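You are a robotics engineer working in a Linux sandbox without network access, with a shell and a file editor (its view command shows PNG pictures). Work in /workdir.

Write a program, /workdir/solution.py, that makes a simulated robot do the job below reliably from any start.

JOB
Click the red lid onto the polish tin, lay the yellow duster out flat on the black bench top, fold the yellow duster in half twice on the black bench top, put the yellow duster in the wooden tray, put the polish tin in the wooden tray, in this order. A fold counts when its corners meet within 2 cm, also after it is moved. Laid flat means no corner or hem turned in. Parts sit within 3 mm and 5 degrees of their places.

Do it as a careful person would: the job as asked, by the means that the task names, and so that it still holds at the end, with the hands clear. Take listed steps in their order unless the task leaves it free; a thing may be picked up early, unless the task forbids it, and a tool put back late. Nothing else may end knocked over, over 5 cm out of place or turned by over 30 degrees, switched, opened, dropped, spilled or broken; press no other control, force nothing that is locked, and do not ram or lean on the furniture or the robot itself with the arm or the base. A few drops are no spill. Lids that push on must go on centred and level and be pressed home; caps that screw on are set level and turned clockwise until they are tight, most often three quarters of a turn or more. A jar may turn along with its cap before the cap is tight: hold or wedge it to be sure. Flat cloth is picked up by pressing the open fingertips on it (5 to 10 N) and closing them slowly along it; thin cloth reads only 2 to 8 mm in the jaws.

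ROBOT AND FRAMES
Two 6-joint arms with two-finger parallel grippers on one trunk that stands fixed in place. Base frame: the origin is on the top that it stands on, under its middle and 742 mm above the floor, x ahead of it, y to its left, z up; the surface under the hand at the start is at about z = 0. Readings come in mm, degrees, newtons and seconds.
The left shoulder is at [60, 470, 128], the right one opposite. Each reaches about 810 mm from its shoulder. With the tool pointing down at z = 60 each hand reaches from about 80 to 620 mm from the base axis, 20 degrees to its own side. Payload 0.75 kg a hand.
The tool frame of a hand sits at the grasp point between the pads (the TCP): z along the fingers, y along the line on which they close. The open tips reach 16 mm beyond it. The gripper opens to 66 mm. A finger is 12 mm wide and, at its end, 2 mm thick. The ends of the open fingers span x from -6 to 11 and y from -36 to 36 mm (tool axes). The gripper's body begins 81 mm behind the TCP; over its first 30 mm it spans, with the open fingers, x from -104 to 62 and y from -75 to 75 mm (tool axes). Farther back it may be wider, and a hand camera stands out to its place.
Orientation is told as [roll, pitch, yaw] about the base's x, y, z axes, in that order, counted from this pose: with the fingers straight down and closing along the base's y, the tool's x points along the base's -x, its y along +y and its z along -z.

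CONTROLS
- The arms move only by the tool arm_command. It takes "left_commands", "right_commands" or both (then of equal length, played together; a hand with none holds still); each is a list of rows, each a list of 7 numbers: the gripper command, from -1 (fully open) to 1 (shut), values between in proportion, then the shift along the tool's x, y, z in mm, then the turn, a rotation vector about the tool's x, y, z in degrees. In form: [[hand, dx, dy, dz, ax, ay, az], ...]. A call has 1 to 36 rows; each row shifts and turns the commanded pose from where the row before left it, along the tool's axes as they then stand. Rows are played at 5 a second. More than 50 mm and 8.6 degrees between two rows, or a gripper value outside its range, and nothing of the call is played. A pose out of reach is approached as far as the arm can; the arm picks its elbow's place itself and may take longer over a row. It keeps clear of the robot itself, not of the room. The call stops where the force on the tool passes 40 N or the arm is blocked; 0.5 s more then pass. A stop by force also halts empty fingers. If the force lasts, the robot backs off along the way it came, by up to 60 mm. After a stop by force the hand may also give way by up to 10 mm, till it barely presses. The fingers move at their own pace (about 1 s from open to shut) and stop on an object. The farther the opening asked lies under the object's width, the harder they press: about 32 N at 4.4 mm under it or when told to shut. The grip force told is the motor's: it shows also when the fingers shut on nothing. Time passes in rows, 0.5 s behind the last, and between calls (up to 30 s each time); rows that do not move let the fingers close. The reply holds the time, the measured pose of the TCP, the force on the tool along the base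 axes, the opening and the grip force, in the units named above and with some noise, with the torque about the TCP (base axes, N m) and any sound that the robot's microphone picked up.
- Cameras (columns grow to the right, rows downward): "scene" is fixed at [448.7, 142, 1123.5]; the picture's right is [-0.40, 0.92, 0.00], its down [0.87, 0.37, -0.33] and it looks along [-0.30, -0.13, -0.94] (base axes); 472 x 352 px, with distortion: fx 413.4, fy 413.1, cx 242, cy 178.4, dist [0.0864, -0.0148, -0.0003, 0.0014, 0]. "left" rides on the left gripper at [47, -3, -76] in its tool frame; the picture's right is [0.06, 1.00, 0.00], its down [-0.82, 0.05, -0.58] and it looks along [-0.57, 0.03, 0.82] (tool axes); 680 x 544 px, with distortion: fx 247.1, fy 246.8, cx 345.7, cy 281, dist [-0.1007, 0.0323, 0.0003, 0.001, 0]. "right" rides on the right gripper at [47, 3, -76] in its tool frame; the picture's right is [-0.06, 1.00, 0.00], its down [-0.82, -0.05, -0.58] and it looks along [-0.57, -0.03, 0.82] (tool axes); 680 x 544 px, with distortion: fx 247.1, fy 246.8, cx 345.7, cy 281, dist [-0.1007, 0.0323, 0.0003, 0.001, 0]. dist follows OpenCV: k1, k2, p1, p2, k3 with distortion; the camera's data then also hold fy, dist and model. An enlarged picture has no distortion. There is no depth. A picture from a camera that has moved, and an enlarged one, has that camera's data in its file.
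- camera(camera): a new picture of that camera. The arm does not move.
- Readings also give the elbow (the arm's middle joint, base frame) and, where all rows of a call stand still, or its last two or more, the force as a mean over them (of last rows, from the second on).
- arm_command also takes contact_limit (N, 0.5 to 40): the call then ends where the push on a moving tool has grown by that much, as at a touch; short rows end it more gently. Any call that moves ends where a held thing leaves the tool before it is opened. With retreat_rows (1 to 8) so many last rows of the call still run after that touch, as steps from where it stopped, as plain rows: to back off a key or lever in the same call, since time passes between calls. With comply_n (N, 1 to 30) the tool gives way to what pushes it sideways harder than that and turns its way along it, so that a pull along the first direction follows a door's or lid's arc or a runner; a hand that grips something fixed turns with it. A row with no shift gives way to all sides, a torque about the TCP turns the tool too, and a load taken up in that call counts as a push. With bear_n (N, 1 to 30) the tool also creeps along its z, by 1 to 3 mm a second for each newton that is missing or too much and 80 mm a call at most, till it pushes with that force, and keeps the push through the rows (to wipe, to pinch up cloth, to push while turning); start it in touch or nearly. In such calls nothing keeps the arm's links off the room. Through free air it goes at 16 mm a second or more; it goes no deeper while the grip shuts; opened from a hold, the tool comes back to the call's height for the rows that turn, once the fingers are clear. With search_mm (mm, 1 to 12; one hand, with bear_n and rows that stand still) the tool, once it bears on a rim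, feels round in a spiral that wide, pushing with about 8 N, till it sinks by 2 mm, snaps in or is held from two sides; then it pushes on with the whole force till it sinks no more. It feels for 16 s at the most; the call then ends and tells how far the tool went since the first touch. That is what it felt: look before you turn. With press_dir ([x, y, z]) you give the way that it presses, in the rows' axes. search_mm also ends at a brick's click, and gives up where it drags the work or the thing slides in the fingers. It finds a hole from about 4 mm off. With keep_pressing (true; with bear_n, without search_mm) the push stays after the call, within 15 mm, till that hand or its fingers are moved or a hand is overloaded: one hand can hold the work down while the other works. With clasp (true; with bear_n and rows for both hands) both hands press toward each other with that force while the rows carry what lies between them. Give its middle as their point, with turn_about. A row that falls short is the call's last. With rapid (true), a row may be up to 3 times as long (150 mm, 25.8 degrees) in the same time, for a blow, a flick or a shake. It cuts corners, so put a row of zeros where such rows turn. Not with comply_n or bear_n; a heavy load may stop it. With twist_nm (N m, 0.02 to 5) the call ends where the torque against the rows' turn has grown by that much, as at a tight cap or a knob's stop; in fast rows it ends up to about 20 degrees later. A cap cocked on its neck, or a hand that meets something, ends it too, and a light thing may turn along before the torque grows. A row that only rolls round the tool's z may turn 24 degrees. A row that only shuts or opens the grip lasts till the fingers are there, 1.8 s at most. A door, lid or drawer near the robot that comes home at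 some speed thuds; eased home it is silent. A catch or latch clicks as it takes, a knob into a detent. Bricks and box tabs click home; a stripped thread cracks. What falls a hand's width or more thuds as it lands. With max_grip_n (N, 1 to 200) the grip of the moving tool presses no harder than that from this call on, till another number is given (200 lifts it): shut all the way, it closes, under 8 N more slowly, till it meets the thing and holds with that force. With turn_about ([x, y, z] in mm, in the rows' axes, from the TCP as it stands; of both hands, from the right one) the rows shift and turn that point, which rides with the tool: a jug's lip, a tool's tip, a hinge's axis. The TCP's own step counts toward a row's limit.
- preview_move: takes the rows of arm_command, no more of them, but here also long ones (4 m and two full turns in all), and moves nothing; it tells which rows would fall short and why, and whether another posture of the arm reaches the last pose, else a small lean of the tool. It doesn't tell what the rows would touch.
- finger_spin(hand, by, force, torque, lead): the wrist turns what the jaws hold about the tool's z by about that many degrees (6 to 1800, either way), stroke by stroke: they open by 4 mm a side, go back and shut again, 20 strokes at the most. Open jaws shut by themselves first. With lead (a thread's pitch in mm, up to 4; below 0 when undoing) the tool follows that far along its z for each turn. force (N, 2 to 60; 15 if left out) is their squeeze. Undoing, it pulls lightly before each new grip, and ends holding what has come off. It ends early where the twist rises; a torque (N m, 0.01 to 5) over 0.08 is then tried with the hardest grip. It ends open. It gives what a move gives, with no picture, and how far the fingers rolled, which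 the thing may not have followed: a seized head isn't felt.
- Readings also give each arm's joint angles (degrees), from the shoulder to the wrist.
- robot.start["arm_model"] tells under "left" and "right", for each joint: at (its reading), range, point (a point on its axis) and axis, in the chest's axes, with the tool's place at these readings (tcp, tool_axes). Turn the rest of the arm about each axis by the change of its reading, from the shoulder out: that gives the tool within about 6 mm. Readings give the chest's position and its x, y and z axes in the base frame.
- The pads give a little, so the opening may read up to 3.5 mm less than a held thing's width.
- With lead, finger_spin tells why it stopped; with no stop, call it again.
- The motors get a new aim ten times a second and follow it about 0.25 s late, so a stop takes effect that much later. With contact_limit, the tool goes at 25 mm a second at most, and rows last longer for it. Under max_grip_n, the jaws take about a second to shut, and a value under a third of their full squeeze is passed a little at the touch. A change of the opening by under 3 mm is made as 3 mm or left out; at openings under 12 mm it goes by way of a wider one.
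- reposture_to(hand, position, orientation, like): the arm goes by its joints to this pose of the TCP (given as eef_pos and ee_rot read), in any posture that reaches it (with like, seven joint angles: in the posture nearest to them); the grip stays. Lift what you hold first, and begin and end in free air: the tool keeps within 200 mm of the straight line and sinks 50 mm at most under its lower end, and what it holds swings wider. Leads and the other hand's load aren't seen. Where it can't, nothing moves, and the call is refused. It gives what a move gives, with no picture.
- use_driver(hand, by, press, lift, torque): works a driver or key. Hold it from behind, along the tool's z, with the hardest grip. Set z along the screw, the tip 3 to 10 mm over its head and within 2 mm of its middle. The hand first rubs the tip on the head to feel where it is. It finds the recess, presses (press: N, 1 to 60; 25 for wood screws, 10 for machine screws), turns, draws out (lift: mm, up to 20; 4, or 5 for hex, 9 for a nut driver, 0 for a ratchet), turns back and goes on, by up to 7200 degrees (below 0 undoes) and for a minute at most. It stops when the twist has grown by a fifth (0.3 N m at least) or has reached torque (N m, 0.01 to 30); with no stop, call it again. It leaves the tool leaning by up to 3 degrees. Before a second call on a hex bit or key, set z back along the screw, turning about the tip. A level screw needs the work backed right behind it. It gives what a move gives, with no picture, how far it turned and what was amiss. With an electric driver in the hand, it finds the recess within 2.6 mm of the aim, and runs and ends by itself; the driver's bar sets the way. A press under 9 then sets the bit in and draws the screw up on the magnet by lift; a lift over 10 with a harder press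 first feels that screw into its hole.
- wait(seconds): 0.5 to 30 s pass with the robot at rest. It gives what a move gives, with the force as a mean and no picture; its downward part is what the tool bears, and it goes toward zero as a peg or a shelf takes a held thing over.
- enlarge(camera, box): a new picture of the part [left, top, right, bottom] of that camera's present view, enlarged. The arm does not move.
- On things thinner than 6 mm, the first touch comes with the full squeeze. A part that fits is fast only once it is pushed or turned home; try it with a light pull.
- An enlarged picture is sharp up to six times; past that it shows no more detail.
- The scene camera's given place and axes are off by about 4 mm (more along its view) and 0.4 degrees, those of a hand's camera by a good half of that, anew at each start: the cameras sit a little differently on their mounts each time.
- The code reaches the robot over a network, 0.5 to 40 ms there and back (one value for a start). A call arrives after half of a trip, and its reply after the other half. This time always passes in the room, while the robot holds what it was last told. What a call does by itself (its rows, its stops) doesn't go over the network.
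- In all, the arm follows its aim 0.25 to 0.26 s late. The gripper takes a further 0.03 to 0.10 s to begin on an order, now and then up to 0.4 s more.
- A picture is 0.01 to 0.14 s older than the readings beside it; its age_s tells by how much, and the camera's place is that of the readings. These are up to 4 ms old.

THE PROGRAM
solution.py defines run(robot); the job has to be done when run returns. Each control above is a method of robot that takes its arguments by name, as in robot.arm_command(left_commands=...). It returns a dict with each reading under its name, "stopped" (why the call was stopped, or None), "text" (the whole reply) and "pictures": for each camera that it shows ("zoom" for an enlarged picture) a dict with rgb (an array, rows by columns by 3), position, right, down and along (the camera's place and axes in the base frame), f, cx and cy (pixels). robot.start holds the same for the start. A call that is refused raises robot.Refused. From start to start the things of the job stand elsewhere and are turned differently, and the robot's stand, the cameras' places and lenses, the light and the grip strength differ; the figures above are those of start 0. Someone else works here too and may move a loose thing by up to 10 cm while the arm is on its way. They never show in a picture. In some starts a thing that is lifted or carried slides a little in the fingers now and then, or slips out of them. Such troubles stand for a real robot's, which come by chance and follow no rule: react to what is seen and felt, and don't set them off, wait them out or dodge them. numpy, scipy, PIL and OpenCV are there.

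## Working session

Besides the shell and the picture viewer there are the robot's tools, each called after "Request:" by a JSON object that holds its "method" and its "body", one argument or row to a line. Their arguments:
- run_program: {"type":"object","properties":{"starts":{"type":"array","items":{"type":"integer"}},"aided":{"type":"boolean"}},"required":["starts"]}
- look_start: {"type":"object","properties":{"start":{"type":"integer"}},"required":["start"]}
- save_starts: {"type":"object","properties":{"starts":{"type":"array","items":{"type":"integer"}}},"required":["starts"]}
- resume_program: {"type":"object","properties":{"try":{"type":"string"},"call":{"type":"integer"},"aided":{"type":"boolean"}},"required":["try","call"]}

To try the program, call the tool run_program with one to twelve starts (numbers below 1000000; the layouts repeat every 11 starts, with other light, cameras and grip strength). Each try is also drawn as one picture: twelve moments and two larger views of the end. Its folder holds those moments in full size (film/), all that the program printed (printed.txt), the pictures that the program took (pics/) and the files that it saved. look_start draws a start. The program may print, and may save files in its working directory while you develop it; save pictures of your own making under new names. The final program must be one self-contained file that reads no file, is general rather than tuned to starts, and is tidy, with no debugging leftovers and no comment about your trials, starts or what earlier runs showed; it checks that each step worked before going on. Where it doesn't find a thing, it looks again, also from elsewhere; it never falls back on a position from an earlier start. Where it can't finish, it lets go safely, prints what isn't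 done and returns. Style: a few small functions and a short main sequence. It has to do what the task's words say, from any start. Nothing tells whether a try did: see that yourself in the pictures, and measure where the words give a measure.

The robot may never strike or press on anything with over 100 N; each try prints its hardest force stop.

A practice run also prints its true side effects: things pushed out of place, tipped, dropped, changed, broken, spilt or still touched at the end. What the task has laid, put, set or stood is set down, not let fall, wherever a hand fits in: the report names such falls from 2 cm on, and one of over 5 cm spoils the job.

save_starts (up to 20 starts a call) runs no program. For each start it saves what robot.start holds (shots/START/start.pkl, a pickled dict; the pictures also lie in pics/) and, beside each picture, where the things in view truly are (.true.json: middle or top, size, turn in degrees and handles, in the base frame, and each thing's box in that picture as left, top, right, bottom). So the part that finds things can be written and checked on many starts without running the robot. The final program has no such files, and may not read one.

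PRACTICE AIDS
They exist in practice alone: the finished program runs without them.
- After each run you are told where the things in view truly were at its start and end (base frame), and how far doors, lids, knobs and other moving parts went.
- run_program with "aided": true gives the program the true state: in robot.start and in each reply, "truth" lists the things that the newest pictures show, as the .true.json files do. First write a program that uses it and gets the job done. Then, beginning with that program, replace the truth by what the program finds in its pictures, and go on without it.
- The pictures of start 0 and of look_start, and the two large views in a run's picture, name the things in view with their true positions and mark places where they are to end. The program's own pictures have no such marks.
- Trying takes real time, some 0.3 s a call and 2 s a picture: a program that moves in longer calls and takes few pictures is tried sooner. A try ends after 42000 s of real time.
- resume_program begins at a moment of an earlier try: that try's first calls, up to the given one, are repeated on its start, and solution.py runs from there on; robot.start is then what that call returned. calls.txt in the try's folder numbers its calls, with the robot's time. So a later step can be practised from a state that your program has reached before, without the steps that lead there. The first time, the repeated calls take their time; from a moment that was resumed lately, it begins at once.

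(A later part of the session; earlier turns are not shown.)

```bash
cd /workdir; cat src/g_shape.py src/h_handle.py
```

```text
# ---------------------------------------------------------------- the duster's shape

SIDE = 314.0  # the duster's side
Edge = namedtuple("Edge", "worth a b length")  # a stretch of the outline, counter-clockwise from a to b


def evened(points):
    """An outline made counter-clockwise and smooth, with a point every 2 mm."""
    points = gaussian_filter1d(points[::1 if cv2.contourArea(np.float32(points[:, :2]), True) > 0 else -1], 1.0, axis=0, mode="wrap")
    way = np.r_[0, np.cumsum(norm(np.diff(points, axis=0)))]
    return np.column_stack([np.interp(np.arange(0, way[-1], 2), way, column) for column in (points * vec(1, 1, 0)).T])


def survey(rig, z=3.0):
    """With the hands out of the way, the duster's outline."""
    park(rig, rest=2)
    rough = search(rig, lambda picture: find_duster(picture, z), "duster")
    middle, radius = cv2.minEnclosingCircle(np.float32(rough[:, :2]))
    points = find_duster(rig.look_at(at(middle, 0), radius + 35), z)
    return evened(rough if points is None or area(points) < 0.6 * area(rough) else points)


def undisturbed(rig):
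    """Whether the scene camera shows no duster where its last picture showed bare bench."""
    before = rig.scene
    bare = cv2.erode(np.uint8((before["rgb"].max(2) < 140) & ~coloured(before, *YELLOW)), disc(2)) > 0
    return (coloured(rig.look("scene"), *YELLOW) & bare).sum() < 40


def cover(points):
    """The share of the whole duster's area that an outline holds."""
    return area(points) / SIDE ** 2


def bends(points, reach):
    """How far the outline turns at each point, seen over so many mm to either side."""
    before, after = points - np.roll(points, reach // 2, 0), np.roll(points, -reach // 2, 0) - points
    return wrap(bearing(after.T) - bearing(before.T))


def kinks(points):
    """The numbers of the points at which the outline turns, and how much each looks like a corner of the duster."""
    bend = bends(points, 16)
    found = np.flatnonzero((np.abs(bend) == maximum_filter1d(np.abs(bend), 13, mode="wrap")) & (np.abs(bend) > 22))
    legs = np.minimum(*(norm(points[np.roll(found, step)] - points[found]) for step in (1, -1)))
    square = np.clip((26 - np.abs(bends(points, 40)[found] - 85)) / 20, 0, 1)
    return found, square * np.clip((bend[found] - 55) / 15, 0, 1) * np.clip(legs / 80, 0.4, 1)


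def edge_between(points, ends, likeness):
    """The stretch between two points of the outline, worth the more the longer it is and the more its ends look like corners."""
    a, b = points[list(ends)]
    length = norm(b - a)
    if length > SIDE + 12:
        a, b = (a, a + (b - a) * 290 / length) if likeness[0] > likeness[1] else (b + (a - b) * 290 / length, b)
        likeness, length = [max(likeness), 0], 290
    whole = min(likeness) > 0.5 and length > SIDE - 20
    return Edge(length * (0.15 + sum(likeness)), a, b, min(length + 10, SIDE - 3) if whole else length)


def hems(points):
    """The unbroken stretches of the outline that two hands can take."""
    found, likeness = kinks(points)
    edges = [edge_between(points, found[[k - 1, k]], likeness[[k - 1, k]]) for k in range(len(found))]
    return [edge for edge in edges if edge.length > 150 and depth(points, (edge.a + edge.b) / 2) < 0.08 * edge.length]


def chords(points):
    """The stretches between neighbouring tips of the outline that two hands can take."""
    found, likeness = kinks(points)
    tips = np.flatnonzero([depth(cv2.convexHull(np.float32(points[:, :2]))[:, 0], points[k]) < 8 for k in found])
    pairs = [tips[[k - gap, k]] for gap in (1, 2) for k in range(len(tips)) if gap < len(tips)]
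    edges = [edge_between(points, found[pair], likeness[pair]) for pair in pairs]
    return [edge._replace(worth=edge.worth / 2) for edge in edges if edge.length > 190 and depth(points, (edge.a + edge.b) / 2) < 25]


def frame(points):
    """The corners of the smallest rectangle round an outline."""
    return np.column_stack([cv2.boxPoints(cv2.minAreaRect(np.float32(points[:, :2]))), np.zeros(4)])


def corners(points):
    """The four points of a roughly rectangular outline that reach farthest into the corners of its frame."""
    box = frame(points)
    ways = unit(box - np.roll(box, 1, 0)) + unit(box - np.roll(box, -1, 0))
    return points[(points @ ways.T).argmax(0)]


def sides(quad):
    return norm(quad - np.roll(quad, 1, 0))


def is_flat(points):
    """Whether the outline is the whole square, with no corner or hem missing."""
    quad = corners(points)
    sharp = bends(points, 24)[[norm(points - corner).argmin() for corner in quad]]
    return cover(points) > 0.96 and sides(quad).min() > SIDE - 14 and sharp.min() > 68


def is_folded(points, length, width):
    """Whether the outline fills a rectangle no larger than well met corners make it."""
    short, long = np.sort(sides(frame(points))[:2])
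    return short < width + 12 and long < length + 13 and area(points) > 0.92 * length * width


# ---------------------------------------------------------------- handling the duster

FRONT = 394.0  # no fingertip presses farther ahead than this
BACK, LANE = 76.0, 13.0  # the duster is laid out ahead of x = BACK, from LANE beside the trunk's middle outward
Pinch = namedtuple("Pinch", "opening force slant", defaults=[0])
# An edge or crease, known by its middle and the way it faces, is lifted, turned by `twist` and laid down along that way.
# So much cloth is `hanging` from it; that first meets the bench at `touch` and is drawn on by `drag`; the hands `tilt` back.
Drape = namedtuple("Drape", "middle facing twist touch hanging drag tilt", defaults=[0])


def pinch_spot(points, target, closing, opening, margin):
    """The spot nearest to a target at which both open fingertips are on the cloth; None if there is none near."""
    grid = Map(target, 90, 1)
    cloth = cv2.fillPoly(np.zeros((grid.size,) * 2, np.uint8), [np.int32(grid.cell(points).round())], 1)
    room = cv2.distanceTransform(cloth * (grid.places[..., 0] < FRONT + margin), cv2.DIST_L2, 3)
    free = np.ones(room.shape, bool)
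    for offset in [a * heading(closing) + b * heading(closing + 90) for a in (-opening / 2 - 2, opening / 2 + 2) for b in (-6, 6)]:
        free &= cv2.warpAffine(room, np.column_stack([np.eye(2), -offset[:2]]), room.shape) > margin
    spots = grid.places[free]
    return spots[norm(spots - target).argmin()] if len(spots) and norm(spots - target).min() < 55 else None


def holds_cloth(rig, hand):
    return rig.width(hand) > 0.6


def hover(rig, poses, opening, within=2.5):
    """Bring the opened fingers to just above their poses."""
    rig.swing({hand: (*backed(pose, 90), opening) for hand, pose in poses.items()})
    rig.move({hand: [backed(pose, 45), raised(pose, 12)] for hand, pose in poses.items()}, pace=20, ease=True)
    rig.settle({hand: raised(pose, 11) for hand, pose in poses.items()}, within)


def levelled(pose, wanted, torque):
    """The pressing pose, rolled about the fingertips till both bear alike."""
    axis = unit(np.cross(pose[1][:, 1], Z))
    off = np.degrees(pose[1][2, 1] - wanted[1][2, 1]) - 0.25 * axis @ torque
    return tipped(fingertips(pose), turn(-off * axis) @ pose[1])


def press_and_shut(rig, poses, pinch):
    down = turn(pinch.slant * Y) @ -np.mean([rig.read_pose(hand)[1][2] for hand in poses], 0)
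    press = {"bear_n": pinch.force, "press_dir": down.tolist()}
    rig.grip(poses, pinch.opening, 6, keep_pressing=True, **press)
    level = {hand: levelled(rig.pose(hand), pose, rig.reading[hand + "_torque"]) for hand, pose in poses.items()}
    rig.nudge({hand: [rig.pose(hand), pose, pose] for hand, pose in level.items()}, keep_pressing=True, **press)
    rig.grip(poses, 0, **press)
    if pinch.force > 15:
        rig.grip(poses, 0, 6, **{**press, "bear_n": 4})


def pinch_up(rig, poses, pinch):
    """From just above, press the open fingertips on the cloth, shut them and lift a little. True if every hand holds."""
    rig.move({hand: [raised(pose, 3)] for hand, pose in poses.items()}, pace=8)
    alike = np.ptp([pose[1][2] for pose in poses.values()], axis=0).max() < 0.3
    for group in [poses] if alike else [{hand: pose} for hand, pose in poses.items()]:
        press_and_shut(rig, group, pinch)
    rig.lift(poses)
    return all(holds_cloth(rig, hand) for hand in poses)


def let_go(rig, hands):
    rig.grip(hands, 50)
    rig.move({hand: [backed(rig.pose(hand), 70)] for hand in hands}, pace=25)


def follow(rig, paths, pace, rest=0):
    """Move through the poses; where the cloth leaves a hand on the way, go on to the last of them."""
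    if not rig.move(paths, pace, rest=rest):
        rig.move({hand: path[-1:] for hand, path in paths.items()}, pace, rest=rest)


def trail(rig, hand, start, end):
    """Hang the held duster from one place, draw it down along the bench to another and let go."""
    point, rot = rig.pose(hand)
    up = [at(point, 130), *np.linspace(at(point, 200), start, 5)[1:]]
    tips = [*up, *np.linspace(start, at(end, 18), 9)[1:]]
    roll = wrap(bearing(-rot[:, 0]) - outward(hand, point))
    poses = [reaching(hand, tip, outward(hand, tip) + roll * 0.6 ** k) for k, tip in enumerate(tips)]
    if rig.move({hand: [pose for pose in poses[:len(up)] if pose]}, pace=40, rest=5) and holds_cloth(rig, hand):
        rig.move({hand: [pose for pose in poses[len(up):] if pose]}, pace=30)
    let_go(rig, [hand])


def stations(drape):
    """On the way up and down: the edge's middle, its twist, how steeply the cloth hangs from it and the hands' share of the tilt."""
    way, length = turn(drape.twist * Z) @ drape.facing, drape.hanging
    top, end = drape.touch - 30 * way, length + drape.drag
    up = [(at(drape.middle + share * (top - drape.middle), height * (length + 24)), share * drape.twist, slope, 0)
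          for share, height, slope in ((0, 0.25, 0), (0.1, 0.6, 60), (0.3, 0.9, 90), (0.55, 1, 90), (0.8, 1, 90), (1, 1, 90))]
    down = [(at(drape.touch + ahead * way, z), drape.twist, slope, tilt)
            for ahead, z, slope, tilt in ((22, length - 8, 90, 0.2), (0.45 * end + 18, 0.6 * length, 60, 0.6), (end - 22, 30, 20, 1), (end, 13, 0, 1))]
    return up, down


def plan_hand(hand, drape, spot, closing, yaw, opening, stretch, lean=0):
    """The poses in which a hand pinches, rises, lays down and leaves; None if it cannot."""
    line = np.cross(drape.facing, Z)
    line *= np.sign(line @ (spot - drape.middle))
    gather = 0.375 * opening * np.abs(np.array([line, drape.facing]) @ heading(closing))
    aside, behind = (spot - drape.middle) @ line - gather[0] + stretch, gather[1] - (spot - drape.middle) @ drape.facing
    up, down = stations(drape)
    away = [(down[-1][0] + turn(drape.twist * Z) @ (ahead * gather[1] / (0.375 * opening) * drape.facing) + z * Z, drape.twist, 0, tilt)
            for ahead, z, tilt in ((11, 0, 0.6), (23, 0, 0.2), (30, 18, 0), (30, 75, 0))]
    poses = [reaching(hand, spot, yaw, (yaw, yaw + 180), range(lean, 48, 2), (drape.middle, line))]
    for middle, twist, slope, tilt in up + down + away:
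        if poses[-1] is None:
            break
        out, way = (turn(twist * Z) @ v for v in (line, drape.facing))
        tip = middle + aside * out - behind * (np.cos(np.radians(slope)) * way + np.sin(np.radians(slope)) * Z)
        towards = bearing(-out), outward(hand, tip), bearing(-tip)
        poses.append(reaching(hand, tip, yaw + twist, towards, range(lean, 64, 4), (middle, out), tilt * drape.tilt * np.cross(Z, way)))
    if poses[-1] is None:
        return None
    return poses[0], poses[1:-8], poses[-8:-4], [(*pose, width) for pose, width in zip(poses[-4:], (30, 60, 60, 60))]


def yaws_for(hand, spot, closing):
    """Both ways of closing the fingers along a bearing, the easier first."""
    return sorted((closing + 90, closing - 90), key=lambda yaw: abs(wrap(yaw - outward(hand, spot))))


def first(options):
    return next((option for option in options if option is not None), None)


def lay_down(rig, plan):
    """Lift the pinched cloth, let it hang, lay it down and leave it."""
    follow(rig, {hand: poses[1] for hand, poses in plan.items()}, 35, rest=3)
    follow(rig, {hand: poses[2] for hand, poses in plan.items()}, 24)
    rig.move({hand: poses[3] for hand, poses in plan.items()}, pace=16)
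```

```bash
cd /workdir; cat src/i_flatten.py src/j_fold.py src/k_tray.py src/l_main.py
```

```text
# ---------------------------------------------------------------- laying the duster out

def fetch(rig, points):
    """Grab the heap where it is nearest to the free bench and draw it out there. Where the hand has left it."""
    hand, s = rig.near, side(rig.near)
    inner = min(20, 0.2 * np.sqrt(area(points)))
    spots = [spot for spot in Map(points.mean(0), 200, 5).places.reshape(-1, 3) if depth(points, spot) > inner]
    spot = min(spots, key=lambda spot: abs(spot[0] - 230) + 0.3 * abs(spot[1] - 200 * s) + 5 * max(0, 150 - norm(spot + 25 * X)))
    pose = tipped(at(spot, 8), aim(0, 24, -140 * s) if spot[0] < 30 else aim(outward(hand, spot), 24))
    porch = vec(np.clip(spot[0], 80, 400), 230 * s, 220), aim(bearing(-pose[1][:, 0]))
    rig.swing({hand: porch})
    rig.move({hand: [backed(pose, 130)]})
    if undisturbed(rig):
        rig.move({hand: [pose]}, pace=25)
        rig.grip([hand], 0)
    rig.move({hand: [backed(pose, 130), raised(porch, 110)]}, pace=35)
    if rig.opening[hand] == 0 and holds_cloth(rig, hand):
        trail(rig, hand, vec(240, 400 * s, 380), vec(240, 10 * s, 0))
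    return vec(240, 10 * s, 0)


def draw_out(rig, points, held, pinch):
    """Hang the duster from a corner, or else from the tip farthest from where it was last held. Where the hand has left it."""
    hand, s = rig.near, side(rig.near)
    found, likeness = kinks(points)
    worth = norm(points[found] - held) * (0.3 + likeness) * (bends(points, 16)[found] > 0)
    poses = (reaching(hand, spot, yaw, (yaw, yaw + 180), range(0, 48, 2))
             for tip in points[found[np.argsort(-worth)]]
             for closing in bearing(points[norm(points - tip) < 45].mean(0) - tip) + vec(0, 45, -45)
             for spot in [pinch_spot(points, tip, closing, pinch.opening, 2)] if spot is not None
             for yaw in yaws_for(hand, spot, closing)[:1])
    pose = first(poses)
    if pose is None:
        return fetch(rig, points)
    hover(rig, {hand: pose}, pinch.opening)
    if not pinch_up(rig, {hand: pose}, pinch):
        let_go(rig, [hand])
        return held
    trail(rig, hand, vec(135, -10 * s, 425), vec(360, 410 * s, 0))
    return vec(360, 410 * s, 0)


def plan_sheet(rig, points, edge, pinch, slants, margin):
    """How both hands lay the duster out from one of its edges, and the way they lay it; None if that is out of reach."""
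    s, outside = side(rig.near), unit(np.cross(edge.b - edge.a, Z))
    for way in (-X, X):
        twist = wrap(bearing(way) - bearing(outside))
        if abs(twist) > 115:
            continue
        drag = 70 if way[0] < 0 else 20
        touch = vec(BACK + SIDE / 2, (LANE + edge.length / 2) * s, 0) - (SIDE / 2 + drag) * way
        drape = Drape((edge.a + edge.b) / 2, outside, twist, touch, SIDE, drag)
        ends = sorted((edge.a, edge.b), key=lambda end: s * (turn(twist * Z) @ end)[1])
        plan = {hand: first(plan_hand(hand, drape, spot, closing, yaw, pinch.opening, 1 + (edge.length - norm(edge.b - edge.a)) / 2)
                            for slant in slants
                            for closing in [bearing(outside) + slant * np.sign(np.cross(outside, end - drape.middle)[2])]
                            for spot in [pinch_spot(points, end, closing, pinch.opening, margin)] if spot is not None
                            for yaw in yaws_for(hand, spot, closing))
                for hand, end in zip((rig.far, rig.near), ends)}
        if all(plan.values()):
            return plan, way
    return None


def best_edges(points, laid, loose):
    """The edges worth lifting, the best first. The one that was last held is seldom a hem."""
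    def worth(edge):
        outside = unit(np.cross(edge.b - edge.a, Z))
        return edge.worth * (0.4 if outside @ laid > 0.85 else 1) * (0.85 + 0.15 * abs(outside[0]))

    edges = hems(points) + (chords(points) if loose else [])
    return sorted((edge for edge in edges if loose or worth(edge) > 110), key=worth, reverse=True)[:5]


def closing_slants():
    return 90, -45, 45, 0


def lay_out(rig):
    """Hang the duster from ever better tips and edges till it lies flat. Its outline."""
    held, laid, loose, misses = np.zeros(3), np.zeros(3), False, 0
    for number in range(30):
        points = survey(rig)
        if number and is_flat(points):
            return points
        pinch = Pinch(38 + 4 * (misses % 4), 10 + 2 * (misses % 3))
        if not 60 < points[:, 0].mean() < 400:
            held, laid, loose = fetch(rig, survey(rig, 20)), np.zeros(3), False
            continue
        slants = closing_slants()
        found = first(plan_sheet(rig, points, edge, pinch, slants, 2 + 2 * (misses % 4)) for edge in best_edges(points, laid, loose))
        if found is None or misses > 3:
            before, held = held, draw_out(rig, points, held, pinch)
            laid, loose, misses = np.zeros(3), held is not before, (misses + 1) * (held is before)
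            continue
        plan, way = found
        poses = {hand: plan[hand][0] for hand in HANDS}
        hover(rig, poses, pinch.opening)
        if pinch_up(rig, poses, pinch):
            lay_down(rig, plan)
            held, laid, loose, misses = fingertips(plan[rig.near][2][-1]) / 2 + fingertips(plan[rig.far][2][-1]) / 2, way, False, 0
        else:
            let_go(rig, HANDS)
            misses += 1
    raise Trouble("the duster does not come to lie flat")


# ---------------------------------------------------------------- folding the duster

def fold(rig, ends, insets, way, crease, pinch, lean=0, stretch=0, tilt=0):
    """Pinch the cloth's middle line near both ends, lift it so that the halves hang together, and lay them along a way.

    The crease comes to lie at the given place. True if both hands held.
    """
    line = unit(ends[rig.near] - ends[rig.far])
    ahead = np.cross(line, Z) * np.sign(np.cross(line, Z)[0])
    drape = Drape(sum(ends.values()) / 2, ahead, wrap(bearing(way) - bearing(ahead)), crease - (SIDE / 2 + 25) * way, SIDE / 2, 25, tilt)
    spots = {rig.far: ends[rig.far] + insets[0] * line, rig.near: ends[rig.near] - insets[1] * line}
    plan = {hand: first(plan_hand(hand, drape, spot, bearing(ahead), yaw, pinch.opening, stretch, lean)
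                        for yaw in yaws_for(hand, spot, bearing(ahead))) for hand, spot in spots.items()}
    if not all(plan.values()):
        return False
    poses = {hand: plan[hand][0] for hand in HANDS}
    hover(rig, poses, pinch.opening, 1.2)
    if undisturbed(rig) and pinch_up(rig, poses, pinch):
        lay_down(rig, plan)
        return True
    let_go(rig, HANDS)
    return False


def by_hand(rig, quad):
    """The corners of a rectangle in pairs, by the hand on whose side they lie."""
    return dict(zip((rig.far, rig.near), np.split(quad[np.argsort(quad[:, 1] * side(rig.near))], 2)))


def crossing(points, spot, line):
    """Where the outline is met on the way from a spot inside it along a line."""
    ahead, aside = (points - spot) @ line, (points - spot) @ np.cross(line, Z)
    return spot + np.median(ahead[(np.abs(aside) < 25) & (ahead > 0)]) * line


def fold_once(rig, points):
    """Fold the flat duster into a strip whose crease faces the tray."""
    s, pairs = side(rig.near), by_hand(rig, corners(points))
    middle, line = sum(pairs.values()).mean(0) / 2, unit(pairs[rig.near].mean(0) - pairs[rig.far].mean(0))
    ends = {rig.near: crossing(points, middle, line), rig.far: crossing(points, middle, -line)}
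    return fold(rig, ends, (9, 9), -s * Y, vec(BACK + SIDE / 2, LANE * s, 0), Pinch(44, 10))


def fold_again(rig, points):
    """Fold the strip into a square whose new crease faces ahead. The middle line stands square on the strip's open edge."""
    s, (a, b) = side(rig.near), by_hand(rig, corners(points))[rig.near]
    line = unit(np.cross(a - b, Z)) * np.sign(np.cross(a - b, Z)[1] * s)
    middle = (a + b) / 2 - SIDE / 4 * line
    ends = {rig.near: crossing(points, middle, line), rig.far: crossing(points, middle, -line)}
    return fold(rig, ends, (10, 14), X, vec(325, (LANE + SIDE / 4) * s, 0), Pinch(46, 21, 28), lean=30, stretch=-4, tilt=35)


def is_strip(points):
    return is_folded(points, SIDE, SIDE / 2)


def is_packet(points):
    return is_folded(points, SIDE / 2, SIDE / 2)


def fold_twice(rig, points):
    """Make both folds, trying again where a pinch has left the duster as it was. Its outline, or None if a fold went wrong."""
    for step, before, after in ((fold_once, is_flat, is_strip), (fold_again, is_strip, is_packet)):
        for _ in range(4):
            step(rig, points)
            points = survey(rig, 6)
            if not before(points):
                break
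        if not after(points):
            return None
    return points


# ---------------------------------------------------------------- the tray

FLOOR, INNER = 6.0, vec(153, 113)  # the height of the tray's floor, and half its inner length and width
Tray = namedtuple("Tray", "middle length across")  # `length` points ahead, `across` away from where the duster is folded
TOW_HEIGHT, TOW_TILT = 70, 20


def locate_tray(rig):
    park(rig)
    middle, angle = search(rig, find_tray, "tray")
    length = heading(angle) * np.sign(heading(angle)[0])
    return Tray(middle, length, np.cross(length, Z) * side(rig.near))


def room_in(tray, points):
    """How far the outermost of the points lies inside the tray's walls."""
    return (INNER - np.abs((points - tray.middle) @ np.column_stack([tray.length, tray.across]))).min()


def side_facing(points, way):
    """The way in which that side of a square outline faces which looks most nearly along a given way."""
    quad = corners(points)
    return max(unit(quad + np.roll(quad, 1, 0) - 2 * quad.mean(0)), key=lambda normal: normal @ way)


def steer(rig, start, goal, yaw, twist):
    """Press the open fingers on the folded duster, turn it by `twist` till they look along `yaw` and slide it to a goal."""
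    hand = rig.near
    turning = [(start, angle) for angle in np.linspace(yaw - twist, yaw, int(abs(twist) / 7) + 2)]
    sliding = [(spot, yaw) for spot in np.linspace(start, goal, int(norm(goal - start) / 12) + 2)]
    path = [tipped(at(spot, 4), aim(angle)) for spot, angle in turning[:1] * 4 + turning + sliding]
    hover(rig, {hand: raised(path[0], 8)}, WIDEST, 6)
    rig.move({hand: [path[0]]}, pace=8)
    rig.nudge({hand: path}, bear_n=5)
    rig.lift([hand], 60)


def tow(rig, points, tray, slot, pinch):
    """Pinch the outer crease along its line, so that no layer slips, and draw the folded duster over the rim. True if it was held."""
    hand, out = rig.far, side_facing(points, tray.across)
    spot = crossing(points, corners(points).mean(0), out) - 8 * out
    rim, end = slot - INNER[1] * tray.across, slot + (INNER[1] - 28) * tray.across
    course = [(spot + 15 * out, 45, 0.5), (rim - 10 * tray.across, TOW_HEIGHT, 1), (rim + 70 * tray.across, TOW_HEIGHT, 1),
              (end - 45 * tray.across, FLOOR + 42, 0.7), (end, FLOOR + 9, 0)]
    poses = [reaching(hand, spot, bearing(-out), (bearing(-out), bearing(out)), range(0, 48, 2))]
    poses += [reaching(hand, at(tip, z), bearing(-tray.across), [bearing(tray.across)], range(int(share * TOW_TILT), 48, 2)) for tip, z, share in course]
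    if not all(poses):
        return False
    hover(rig, {hand: poses[0]}, pinch.opening, 1.5)
    held = undisturbed(rig) and pinch_up(rig, {hand: poses[0]}, pinch)
    if held and rig.move({hand: poses[1:]}, pace=16):
        rig.grip([hand], 0, 4, bear_n=4, keep_pressing=True)
        rig.grip([hand], pinch.opening, 3, bear_n=4)
        rig.lift([hand], 60)
    else:
        let_go(rig, [hand])
    return held


def slide_into_tray(rig, points):
    """Bring the folded duster into the front of the tray. True if it lies there, still folded."""
    crease = X
    for attempt in range(8):
        tray = locate_tray(rig)
        slot = tray.middle + 50 * tray.length
        berth = slot - (INNER[1] + 55 + SIDE / 4) * tray.across
        berth[0] = max(berth[0], 145)
        middle, crease = corners(points).mean(0), side_facing(points, crease)
        twist = wrap(bearing(tray.across) - bearing(crease))
        if abs(twist) > 10 or norm(berth - middle) > 25:
            steer(rig, middle, berth, bearing(tray.across), twist)
            crease = tray.across
        else:
            tow(rig, points, tray, slot, Pinch(46, 16 + attempt))
        points = survey(rig, 10)
        if not is_packet(points) or room_in(tray, points) > -4:
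            break
    return is_packet(points) and room_in(tray, points) > -4


def pack_tin(rig):
    """Stand the tin in the back of the tray; the near hand first passes it to where the far one can reach it."""
    for _ in range(8):
        tray, tin = locate_tray(rig), find_tin(rig)
        if room_in(tray, tin) > 22:
            return
        if norm((tin - SHOULDER[rig.far])[:2]) < 565:
            move_tin(rig, rig.far, tin, at(tray.middle - 95 * tray.length - 30 * tray.across, FLOOR), 44)
        else:
            move_tin(rig, rig.near, tin, vec(260, 25 * side(rig.near), 0), 12)
    raise Trouble("the tin is not in the tray")


# ---------------------------------------------------------------- the job

def pack_duster(rig):
    """Lay the duster out, fold it twice and put it in the tray, beginning anew wherever the folds are spoilt."""
    clear_bench(rig)
    for _ in range(8):
        packet = fold_twice(rig, lay_out(rig))
        if packet is not None and slide_into_tray(rig, packet):
            return
    raise Trouble("the folds do not come out well")


def give_up(rig):
    """Bring whatever is held down to the bench, and let go of it."""
    for hand in HANDS:
        point, rot = rig.pose(hand)
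        if rig.opening[hand] == 0 and holds_cloth(rig, hand):
            rig.move({hand: [(at(point, TIP + 3), rot)]}, pace=8, contact_limit=8)
            rig.grip([hand], WIDEST)


STEPS = (("the lid is not on the tin", close_tin),
         ("the duster is not folded and in the tray", pack_duster),
         ("the tin is not in the tray", pack_tin))


def run(robot):
    rig, left = Rig(robot), list(STEPS)
    try:
        get_ready(rig)
        while left:
            left[0][1](rig)
            left.pop(0)
    except (Trouble, robot.Refused) as trouble:
        print(f"Stopped, as {trouble}:", "; ".join(name for name, _ in left))
        give_up(rig)
    park(rig)
```

```bash
cd /workdir; cat src/b_calib.py src/d_setup.py src/e_find.py src/f_tin.py
```

```text
# ---------------------------------------------------------------- calibration

class Calibration:
    """What lies between the readings and the truth: joint zeros, sag, arm bases and camera mounts."""

    ARM = vec(1.5, 1, 1.5, 4, 3, 2, 0.5, 0.5, 0.5, 10, 10, 10, 0.5, 0.5, 1.5, 1.5, 1.5, 0.2, 0.2, 0.2)
    SCENE = vec(4, 4, 6, 0.4, 0.4, 0.4)
    COUNT = 2 * len(ARM) + len(SCENE)

    def __init__(self, values=None):
        self.values = np.zeros(self.COUNT) if values is None else values
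        left, right, scene = np.split(self.values * np.r_[self.ARM, self.ARM, self.SCENE], [len(self.ARM), 2 * len(self.ARM)])
        self.arm = {hand: np.split(errors, [6, 9, 12, 14]) for hand, errors in zip(HANDS, (left, right))}
        self.mount = {"scene": scene, **{hand: self.arm[hand][4] for hand in HANDS}}

    def joint_error(self, hand, q):
        zeros, sag = self.arm[hand][:2]
        upper, fore, tool = np.sin(np.radians([q[1] + 11, q[1] + q[2], q[1] + q[2] + q[4]]))
        return zeros + vec(0, sag[0] * (upper + fore), sag[1] * fore, 0, sag[2] * tool, 0)

    def true_pose(self, hand, q):
        """Where the tool is when its joints read q."""
        point, rot = forward(hand, q + self.joint_error(hand, q))
        shift, lean = self.arm[hand][2], turn([*self.arm[hand][3], 0])
        return SHOULDER[hand] + shift + lean @ (point - SHOULDER[hand]), lean @ rot

    def joints_for(self, hand, point, rot, roll=0.0):
        """What the joints must read for the tool to be at this pose."""
        shift, lean = self.arm[hand][2], turn([*self.arm[hand][3], 0])
        q = inverse(hand, SHOULDER[hand] + lean.T @ (point - shift - SHOULDER[hand]), lean.T @ rot, roll)
        return q - self.joint_error(hand, q)

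    def correct(self, picture):
        """The picture with its camera's true place and axes."""
        camera, (position, axes) = picture["camera"], picture["mount"]
        position, axes = position + self.mount[camera][:3], turn(self.mount[camera][3:]) @ axes
        if camera == "scene":
            return placed(picture, position, axes)
        point, rot = self.true_pose(camera, picture["joints"])
        return placed(picture, point + rot @ position, rot @ axes)


def bench_grain(picture, grid):
    """The bench top's faint scratches and smudges on the grid, and the mask of where they show."""
    rgb = blur(picture["rgb"], 0.7)
    top = rgb.max(2)
    plain = (top - rgb.min(2) < 0.4 * top + 4) & (top > 12) & (top < 170)
    shade, seen = grid.draw(picture, np.log(rgb.mean(2) + 5), plain * np.float32(past_fingers(picture)))
    sharp = norm(grid.places - picture["position"]) ** 2 < 3.5 * picture["position"][2] * picture["f"]
    smooth = cv2.morphologyEx(shade, cv2.MORPH_GRADIENT, disc(2)) < 0.3
    parts = patches(cv2.erode(np.uint8((seen > 0.99) & sharp & smooth), disc(2)), 1500)
    mask = np.float32(sum(parts, np.zeros(shade.shape)))

    def mean(image, sigma):
        return blur(image * mask, sigma) / (blur(mask, sigma) + 1e-6)

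    grain = (mean(shade, 0.9) - mean(shade, 5)) * mask
    return np.clip(grain / np.sqrt(mean(grain ** 2, 10) + 0.004 ** 2), -3, 3), mask


def match_grain(first, second, search, half=16):
    """Rows (x1, y1, x2, y2) of grid cells that show the same spot in two views."""
    (grain, mask), (target, target_mask) = first, second
    size = (2 * half + 1,) * 2
    shared = (cv2.blur(mask, size) > 0.85) & (cv2.blur(target_mask, size) > 0.5)
    energy = np.pad(cv2.boxFilter(target ** 2, -1, size, normalize=False), search + half) + 100
    grain, target, pairs = np.pad(grain, search + half), np.pad(target, search + half), []
    for y, x in np.argwhere(shared[::16, ::16]) * 16 + search + half:
        patch = grain[y - half:y + half + 1, x - half:x + half + 1]
        window = target[y - half - search:y + half + search + 1, x - half - search:x + half + search + 1]
        score = cv2.matchTemplate(window, patch, cv2.TM_CCORR)
        score /= np.sqrt((patch ** 2).sum() * energy[y - search:y + search + 1, x - search:x + search + 1] + 1e-6)
        v, u = np.unravel_index(score.argmax(), score.shape)
        if score[v, u] > 0.4 and 0 < min(u, v) and max(u, v) < 2 * search:
            fine = [(a - c) / (2 * (a - 2 * b + c)) for a, b, c in (score[v, u - 1:u + 2], score[v - 1:v + 2, u])]
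            pairs.append(vec(x, y, x + u - search + fine[0], y + v - search + fine[1]) - search - half)
    if len(pairs) >= 6:
        pairs = np.array(pairs)
        warp, good = cv2.estimateAffine2D(pairs[:, :2].copy(), pairs[:, 2:].copy(), ransacReprojThreshold=2.5)
        if warp is not None and good.sum() >= 6 and np.abs(warp[:, :2] - np.eye(2)).max() < 0.3:
            return pairs[good[:, 0] > 0]
    return np.zeros((0, 4))


def shared_spots(pictures, grid, search):
    """For each spot of the bench that two pictures share: both their numbers and rays (camera axes)."""
    grains = [bench_grain(picture, grid) for picture in pictures]
    numbers, ways = [np.zeros((0, 2), int)], [np.zeros((0, 2, 3))]
    for i, j in zip(*np.triu_indices(len(pictures), 1)):
        pairs = match_grain(grains[i], grains[j], search)
        pairs = pairs[::1 + len(pairs) // 40]
        numbers.append(np.tile((i, j), (len(pairs), 1)))
        ways.append(np.stack([(grid.place(cells) - pictures[k]["position"]) @ camera_axes(pictures[k])
                              for k, cells in ((i, pairs[:, :2]), (j, pairs[:, 2:]))], 1))
    return np.concatenate(numbers), np.concatenate(ways)


def fit_calibration(pictures, middle):
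    """The calibration under which all pictures agree on the bench, and how many spots each camera shares."""
    calibration, grid = Calibration(), Map(middle, 330, 1.5)
    heights = vec(*(picture["position"][2] for picture in pictures))
    postures = [(picture["camera"], picture["joints"]) for picture in pictures if picture["camera"] in HANDS]
    read = np.array([forward(*posture)[0] for posture in postures])

    def gaps(trial):
        views = [trial.correct(picture) for picture in pictures]
        origin = np.array([view["position"] for view in views])[numbers]
        way = np.einsum("nkij,nkj->nki", np.array([camera_axes(view) for view in views])[numbers], ways)
        spot = origin[..., :2] - way[..., :2] * origin[..., 2:] / way[..., 2:]
        return (spot[:, 0] - spot[:, 1]) * (heights[numbers] / origin[..., 2]).mean(1, keepdims=True)

    def misfit(values, scale):
        trial = Calibration(values)
        gap = gaps(trial)
        drift = np.array([trial.true_pose(*posture)[0] for posture in postures]) - read
        return np.r_[(0.5 * gap / np.sqrt(1 + norm(gap)[:, None] / scale)).ravel(), drift.ravel() / 10, values]

    for search in (44, 24, 8):
        numbers, ways = shared_spots([calibration.correct(picture) for picture in pictures], grid, search)
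        calibration = Calibration(least_squares(misfit, calibration.values, args=(search / 16,), max_nfev=12).x)
    agreeing = [pictures[k]["camera"] for k in numbers[norm(gaps(calibration)) < 2].ravel()]
    return calibration, {camera: agreeing.count(camera) for camera in (*HANDS, "scene")}



# ---------------------------------------------------------------- getting ready

def side(hand):
    return 1 if hand == "left" else -1


def parked(hand):
    return vec(280, 490 * side(hand), 220), aim(0), WIDEST


def rise(rig, height=130.0):
    """Bring hands that are low straight up."""
    low = {hand: [(at(point, height), rot)] for hand in HANDS for point, rot in [rig.pose(hand)] if point[2] < height - 30}
    for hand, [(point, rot)] in low.items():
        if not reachable(hand, point, rot):
            low[hand] = [(point - 50 * heading(outward(hand, point)), rot)]
    if low:
        rig.move(low)


def park(rig, rest=0):
    rise(rig)
    away = {hand: parked(hand) for hand in HANDS if norm(rig.pose(hand)[0] - parked(hand)[0]) > 20 or rig.opening[hand] < WIDEST}
    if away:
        rig.swing(away, rest=rest)


def tour(rig):
    """Pictures of the free part of the bench, from many postures and with all cameras."""
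    s = side(rig.near)
    stops = {rig.near: [(300, 320, 230, 0, 0, 0), (260, 220, 150, -70, 0, 0), (290, 80, 150, -60, 0, 0), (260, 60, 280, 0, 25, 0),
                        (210, 130, 160, 0, 45, 0), (230, 170, 170, 30, 35, 70), (240, 200, 150, 70, 0, 0), (280, 260, 200, 20, -20, 20)],
             rig.far: [(270, -60, 250, 0, 10, 0), (260, 0, 150, -60, 0, 0), (250, 20, 170, -20, 35, -50), (250, 130, 150, 0, 40, 0),
                       (250, 60, 280, 20, 35, 0), (250, 20, 150, 60, 10, 0), (290, -20, 190, 30, 30, 50)]}
    pictures = [rig.look_at(vec(x, y * s, 0), 130) for x, y in ((250, 30), (250, 250), (120, 150))]
    for hand in stops:
        for x, y, z, yaw, tilt, toward in stops[hand]:
            point = vec(x, y * s, z)
            rig.swing({hand: (point, aim(outward(hand, point) - s * yaw, tilt, outward(hand, point) - s * toward))}, rest=2)
            pictures.append(rig.look(hand))
        rig.swing({hand: parked(hand)})
    return pictures


def calibrate(rig):
    pictures = []
    for _ in range(2):
        pictures += tour(rig)
        rig.calibration, shared = fit_calibration(pictures, vec(220, 130 * side(rig.near)))
        if min(shared.values()) > 100:
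            return
    raise Trouble("the cameras do not agree on where the bench is")


def get_ready(rig):
    """The duster is worked on beside the tray: the hand on that side is the near one, the hand on the tray's side the far one."""
    park(rig, rest=2)
    tray, _ = search(rig, find_tray, "tray")
    rig.near, rig.far = HANDS if tray[1] < 0 else HANDS[::-1]
    park(rig)
    calibrate(rig)


# ---------------------------------------------------------------- finding things

def coloured(picture, hues, saturations, darkest):
    """Mask of a colour, ending where the colour has faded by half."""
    hue, saturation, value = cv2.split(cv2.cvtColor(blur(picture["rgb"], 0.8) / 255, cv2.COLOR_RGB2HSV))
    mask = (hues[0] < wrap(hue)) & (wrap(hue) < hues[1]) & (saturations[0] < saturation) & (saturation <= saturations[1]) & (value > darkest)
    strength = saturation * value * mask
    inner = cv2.erode(np.uint8(mask), disc(2)) > 0
    return inner | (strength > 0.5 * cv2.dilate(strength, disc(2)))


RED, WAX, YELLOW, WOOD = ((-18, 10), (0.3, 1), 0.1), ((20, 56), (0.33, 1), 0.16), ((26, 60), (0.56, 1), 0.16), ((22, 52), (0.2, 0.62), 0.42)
Round = namedtuple("Round", "name colour radius low top")  # the coloured part, a disc from height `low` to `top`
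LID, TIN = Round("red lid", RED, 28.3, 1, 12.5), Round("polish tin", WAX, 23.3, 34, 35)
CLOSED_TIN = Round("closed tin", RED, 28.3, 27, 38.5)
LOOSE_LID = Round("lid on the tin", RED, 28.3, 33, 44)
HELD_LID_RADIUS = 27.9
TRAY = vec(320, 240)


def fit_round(picture, pixels, thing):
    """Middle and radius of the upright disc with this outline, and the share of the outline that fits it."""
    upper, lower = (on_level(picture, pixels, z)[:, :2] for z in (thing.top, thing.low))
    grain = norm(at(upper.mean(0), thing.top) - picture["position"]) / picture["f"]

    def misfit(circle):
        share = np.clip(((circle[:2] - upper) * (lower - upper)).sum(1) / (norm(lower - upper) ** 2 + 1e-9), 0, 1)
        return norm(upper + share[:, None] * (lower - upper) - circle[:2]) - circle[2] + grain / 2

    fit = least_squares(misfit, [*upper.mean(0), thing.radius], loss="cauchy", f_scale=grain)
    return at(fit.x, thing.top), fit.x[2], np.mean(np.abs(fit.fun) < 0.5 + grain)


def find_round(picture, thing, slack=0.18, least=0.7):
    """The middle of the thing's top and its radius, if the picture shows it whole."""
    found = []
    for patch in patches(cv2.morphologyEx(np.uint8(coloured(picture, *thing.colour)), cv2.MORPH_OPEN, disc(1)), 50):
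        pixels = outline(patch)
        spread = np.ptp(on_level(picture, pixels, thing.top), axis=0)[:2] / (2 * thing.radius)
        if 0.6 < spread.min() and spread.max() < 1.6:
            middle, radius, share = fit_round(picture, pixels, thing)
            around = project(picture, [middle + 2 * thing.radius * heading(angle) for angle in range(0, 360, 15)])
            bright = cv2.remap(picture["rgb"].max(2), np.float32(around)[None], None, cv2.INTER_NEAREST)
            distinct = thing.colour is RED or np.median(bright) < 140
            if abs(radius / thing.radius - 1) < slack and share > least and distinct and -230 < middle[0] < 560:
                found.append((share, middle, radius))
    return max(found, key=lambda entry: entry[0])[1:] if found else None


def find_tray(picture):
    """The middle of the tray and the bearing of its length."""
    grid = Map((200, 0), 600, 4)
    light = coloured(picture, *WOOD) + 0.7 * coloured(picture, *YELLOW)
    wood, dark = grid.draw(picture, np.float32(light.clip(0, 1)), np.float32(picture["rgb"].max(2) < 110), z=20)
    offsets = np.abs(np.stack([Map((0, 0), 242, 4).places @ turn(angle * Z) for angle in range(0, 180, 2)])[..., :2]) - TRAY / 2
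    best = 0.55, None
    for angle, beyond in zip(range(0, 180, 2), offsets.max(-1)):
        inside, around = np.float32(beyond < 0), np.float32((beyond > 6) & (beyond < 30))
        score = cv2.filter2D(wood, -1, inside / inside.sum()) * np.sqrt(np.abs(cv2.filter2D(dark, -1, around / around.sum())))
        if score.max() > best[0]:
            best = score.max(), (grid.place(np.unravel_index(score.argmax(), score.shape)[::-1]) + vec(2, 2, 0), angle)
    return best[1]


def find_duster(picture, z=3.0):
    """The outline of the duster, as points on the level z."""
    for patch in patches(cv2.morphologyEx(np.uint8(coloured(picture, *YELLOW)), cv2.MORPH_OPEN, disc(1)), 100)[:3]:
        points = on_level(picture, outline(patch), z)
        if 3500 < area(points) < 130000 and -260 < points[:, 0].mean() < 580:
            return points
    return None


def area(points):
    return cv2.contourArea(np.float32(points[:, :2]))


def depth(points, spot):
    """How far a spot lies inside an outline."""
    return cv2.pointPolygonTest(np.float32(points[:, :2]), (float(spot[0]), float(spot[1])), True)


def search(rig, finder, what):
    """What the finder makes of the first picture that shows it: from the scene camera, then from the hands, moved about."""
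    for x, y, yaw in ((None,) * 3, (250, 170, 0), (130, 560, 0), (330, 330, 90), (120, 200, -90)):
        if x is not None:
            rise(rig)
            points = {hand: vec(x, y * side(hand), 260) for hand in HANDS}
            rig.swing({hand: (point, aim(outward(hand, point) + yaw * side(hand))) for hand, point in points.items()}, rest=3)
        for camera in ("scene", *HANDS):
            found = finder(rig.look(camera))
            if found is not None:
                return found
    raise Trouble(f"the {what} is nowhere to be seen")


# ---------------------------------------------------------------- the tin

def facing(hand, point):
    return aim(outward(hand, point))


def sight(rig, hand, thing, place=None):
    """Hover over a round thing till the hand's camera has it right below. The middle of its top."""
    for _ in range(6):
        if place is None:
            park(rig)
            place = search(rig, lambda picture: find_round(picture, thing), thing.name)[0]
        hover = at(place, thing.top + 60), facing(hand, place), WIDEST
        if norm(rig.pose(hand)[0] - hover[0]) > 90 or norm((rig.pose(hand)[0] - place)[:2]) > 20:
            rise(rig)
            rig.swing({hand: (at(place, 130), *hover[1:])})
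        rig.move({hand: [hover]}, pace=25, ease=True, rest=2)
        found = find_round(rig.look(hand), thing, 0.1, 0.6)
        if found and norm(found[0] - place) < 15:
            return found[0]
        place = found and found[0]
    raise Trouble(f"the {thing.name} cannot be made out from above")


def holds_round(rig, hand):
    return 50 < rig.width(hand) < 61


def take(rig, hand, thing, height, place=None):
    """Close the fingers round a thing, their tips at this height. The middle of its top."""
    for _ in range(4):
        place = sight(rig, hand, thing, place)
        above, down = [tipped(at(place, z), facing(hand, place)) for z in (thing.top + 8, height)]
        rig.move({hand: [above]}, pace=20, ease=True)
        rig.settle({hand: above}, 1.5, 5)
        rig.move({hand: [down]}, pace=8)
        if rig.settle({hand: down}, 2.5, 2):
            rig.grip([hand], 0)
            if holds_round(rig, hand):
                return place
            rig.grip([hand], WIDEST)
    raise Trouble(f"the {thing.name} cannot be grasped")


def carry(rig, hand, goal):
    """Lift what the hand holds to the height of a pose, and take it over there. True if it is still held."""
    point, rot = rig.pose(hand)
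    rig.move({hand: [(at(point, goal[0][2]), rot)]}, pace=15)
    if holds_round(rig, hand):
        rig.move({hand: [goal]}, pace=30, rest=2)
    return holds_round(rig, hand)


def set_down(rig, hand, spot, height):
    """Carry what the hand holds with the fingertips at `height`, lower them to a spot and let go."""
    if carry(rig, hand, tipped(at(spot, height), aim(0))):
        rig.move({hand: [tipped(spot, aim(0))]}, pace=8, ease=True)
        rig.grip([hand], WIDEST)


def lid_in_hand(rig, hand, picture, held):
    """The middle of the held lid's top in the tool's axes, starting from a guess."""
    point, rot = rig.pose(hand)
    top = (point + rot @ held)[2]
    found = find_round(picture, LID._replace(low=top - 11.5, top=top), least=0.5)
    if found is None:
        return held
    return rot.T @ (picture["position"] + (found[0] - picture["position"]) * HELD_LID_RADIUS / found[1] - point)


def seat_lid(rig, hand, tin, held):
    """Lower the held lid onto the tin. True if it went over the neck rather than landing on the rim."""
    rot = facing(hand, tin)
    high, over, entering, down = [(at(tin, top) - rot @ held, rot) for top in (64, 53, 46.5, 41.5)]
    rig.move({hand: [high, over]}, pace=18)
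    rig.settle({hand: over}, 0.9, 8)
    rig.move({hand: [entering]}, pace=3)
    rig.move({hand: [down]}, pace=3)
    return holds_round(rig, hand) and rig.pose(hand)[0][2] < down[0][2] + 2.1


def lay_lid_aside(rig, hand, tin):
    """Put the held lid on the bench beside the tin."""
    set_down(rig, hand, at(tin + 110 * unit(at(vec(260, 300 * side(hand), 0) - tin, 0)), 2), 55)


def put_lid_on(rig, hand, miss):
    """Take the lid and set it on the tin; where that fails, try again so far off the middle. True if it sits there."""
    tin = sight(rig, hand, TIN)
    lid = take(rig, hand, LID, 3.0)
    point, rot = rig.pose(hand)
    held = rot.T @ (lid - point) * vec(1, 0, 1)
    offsets = [0 * miss, miss, -miss]
    for _ in range(6):
        if not offsets or not carry(rig, hand, tipped(at(tin + 56 * heading(outward(hand, tin)), 62), facing(hand, tin))):
            break
        picture = rig.look(hand)
        found = find_round(picture, TIN)
        expected, tin = tin, (found or search(rig, lambda view: find_round(view, TIN), TIN.name))[0]
        if found and norm(tin - expected) < 8 and seat_lid(rig, hand, tin + offsets.pop(0), lid_in_hand(rig, hand, picture, held)):
            rig.grip([hand], WIDEST)
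            return True
    if holds_round(rig, hand):
        lay_lid_aside(rig, hand, tin)
    return False


def clicked(rig):
    return "snap" in rig.heard or "click" in rig.heard


def press_lid(rig, hand):
    """Press on the middle of the lid with the shut fingers, unless it sits askew. True if it clicked."""
    lid = sight(rig, hand, CLOSED_TIN, at(rig.pose(hand)[0], CLOSED_TIN.top))
    over = *tipped(lid + 6 * Z, facing(hand, lid)), 0.0
    rig.move({hand: [(*raised(over, 15), 0.0)]}, pace=10, rest=2)
    rig.settle({hand: over}, 2)
    for force in (5, 14, 22, 30):
        rig.grip([hand], 0, 5, bear_n=force)
        if clicked(rig) or fingertips(rig.pose(hand))[2] > lid[2] + 5.5:
            break
    rig.lift([hand], 60)
    return clicked(rig)


def close_tin(rig):
    hand, rig.heard = rig.near, ""
    for attempt in range(6):
        if put_lid_on(rig, hand, 1.6 * heading(67 * attempt)):
            if press_lid(rig, hand) or press_lid(rig, hand):
                return
            lay_lid_aside(rig, hand, take(rig, hand, LOOSE_LID, 35.0, at(rig.pose(hand)[0], LOOSE_LID.top)))
    raise Trouble("the lid has not clicked")


def find_tin(rig):
    park(rig)
    return search(rig, lambda picture: find_round(picture, CLOSED_TIN), CLOSED_TIN.name)[0]


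def move_tin(rig, hand, place, goal, lift):
    """Stand the closed tin at a goal, lifting it by so much on the way."""
    take(rig, hand, CLOSED_TIN, 16.0, place)
    set_down(rig, hand, goal + 15 * Z, 16 + lift)


def clear_bench(rig):
    """Stand the tin out of the duster's way."""
    for _ in range(5):
        tin = find_tin(rig)
        if tin[1] * side(rig.near) > 490:
            return
        move_tin(rig, rig.near, tin, vec(280, 540 * side(rig.near), 0), 12)
    raise Trouble("the tin is still in the duster's way")
```

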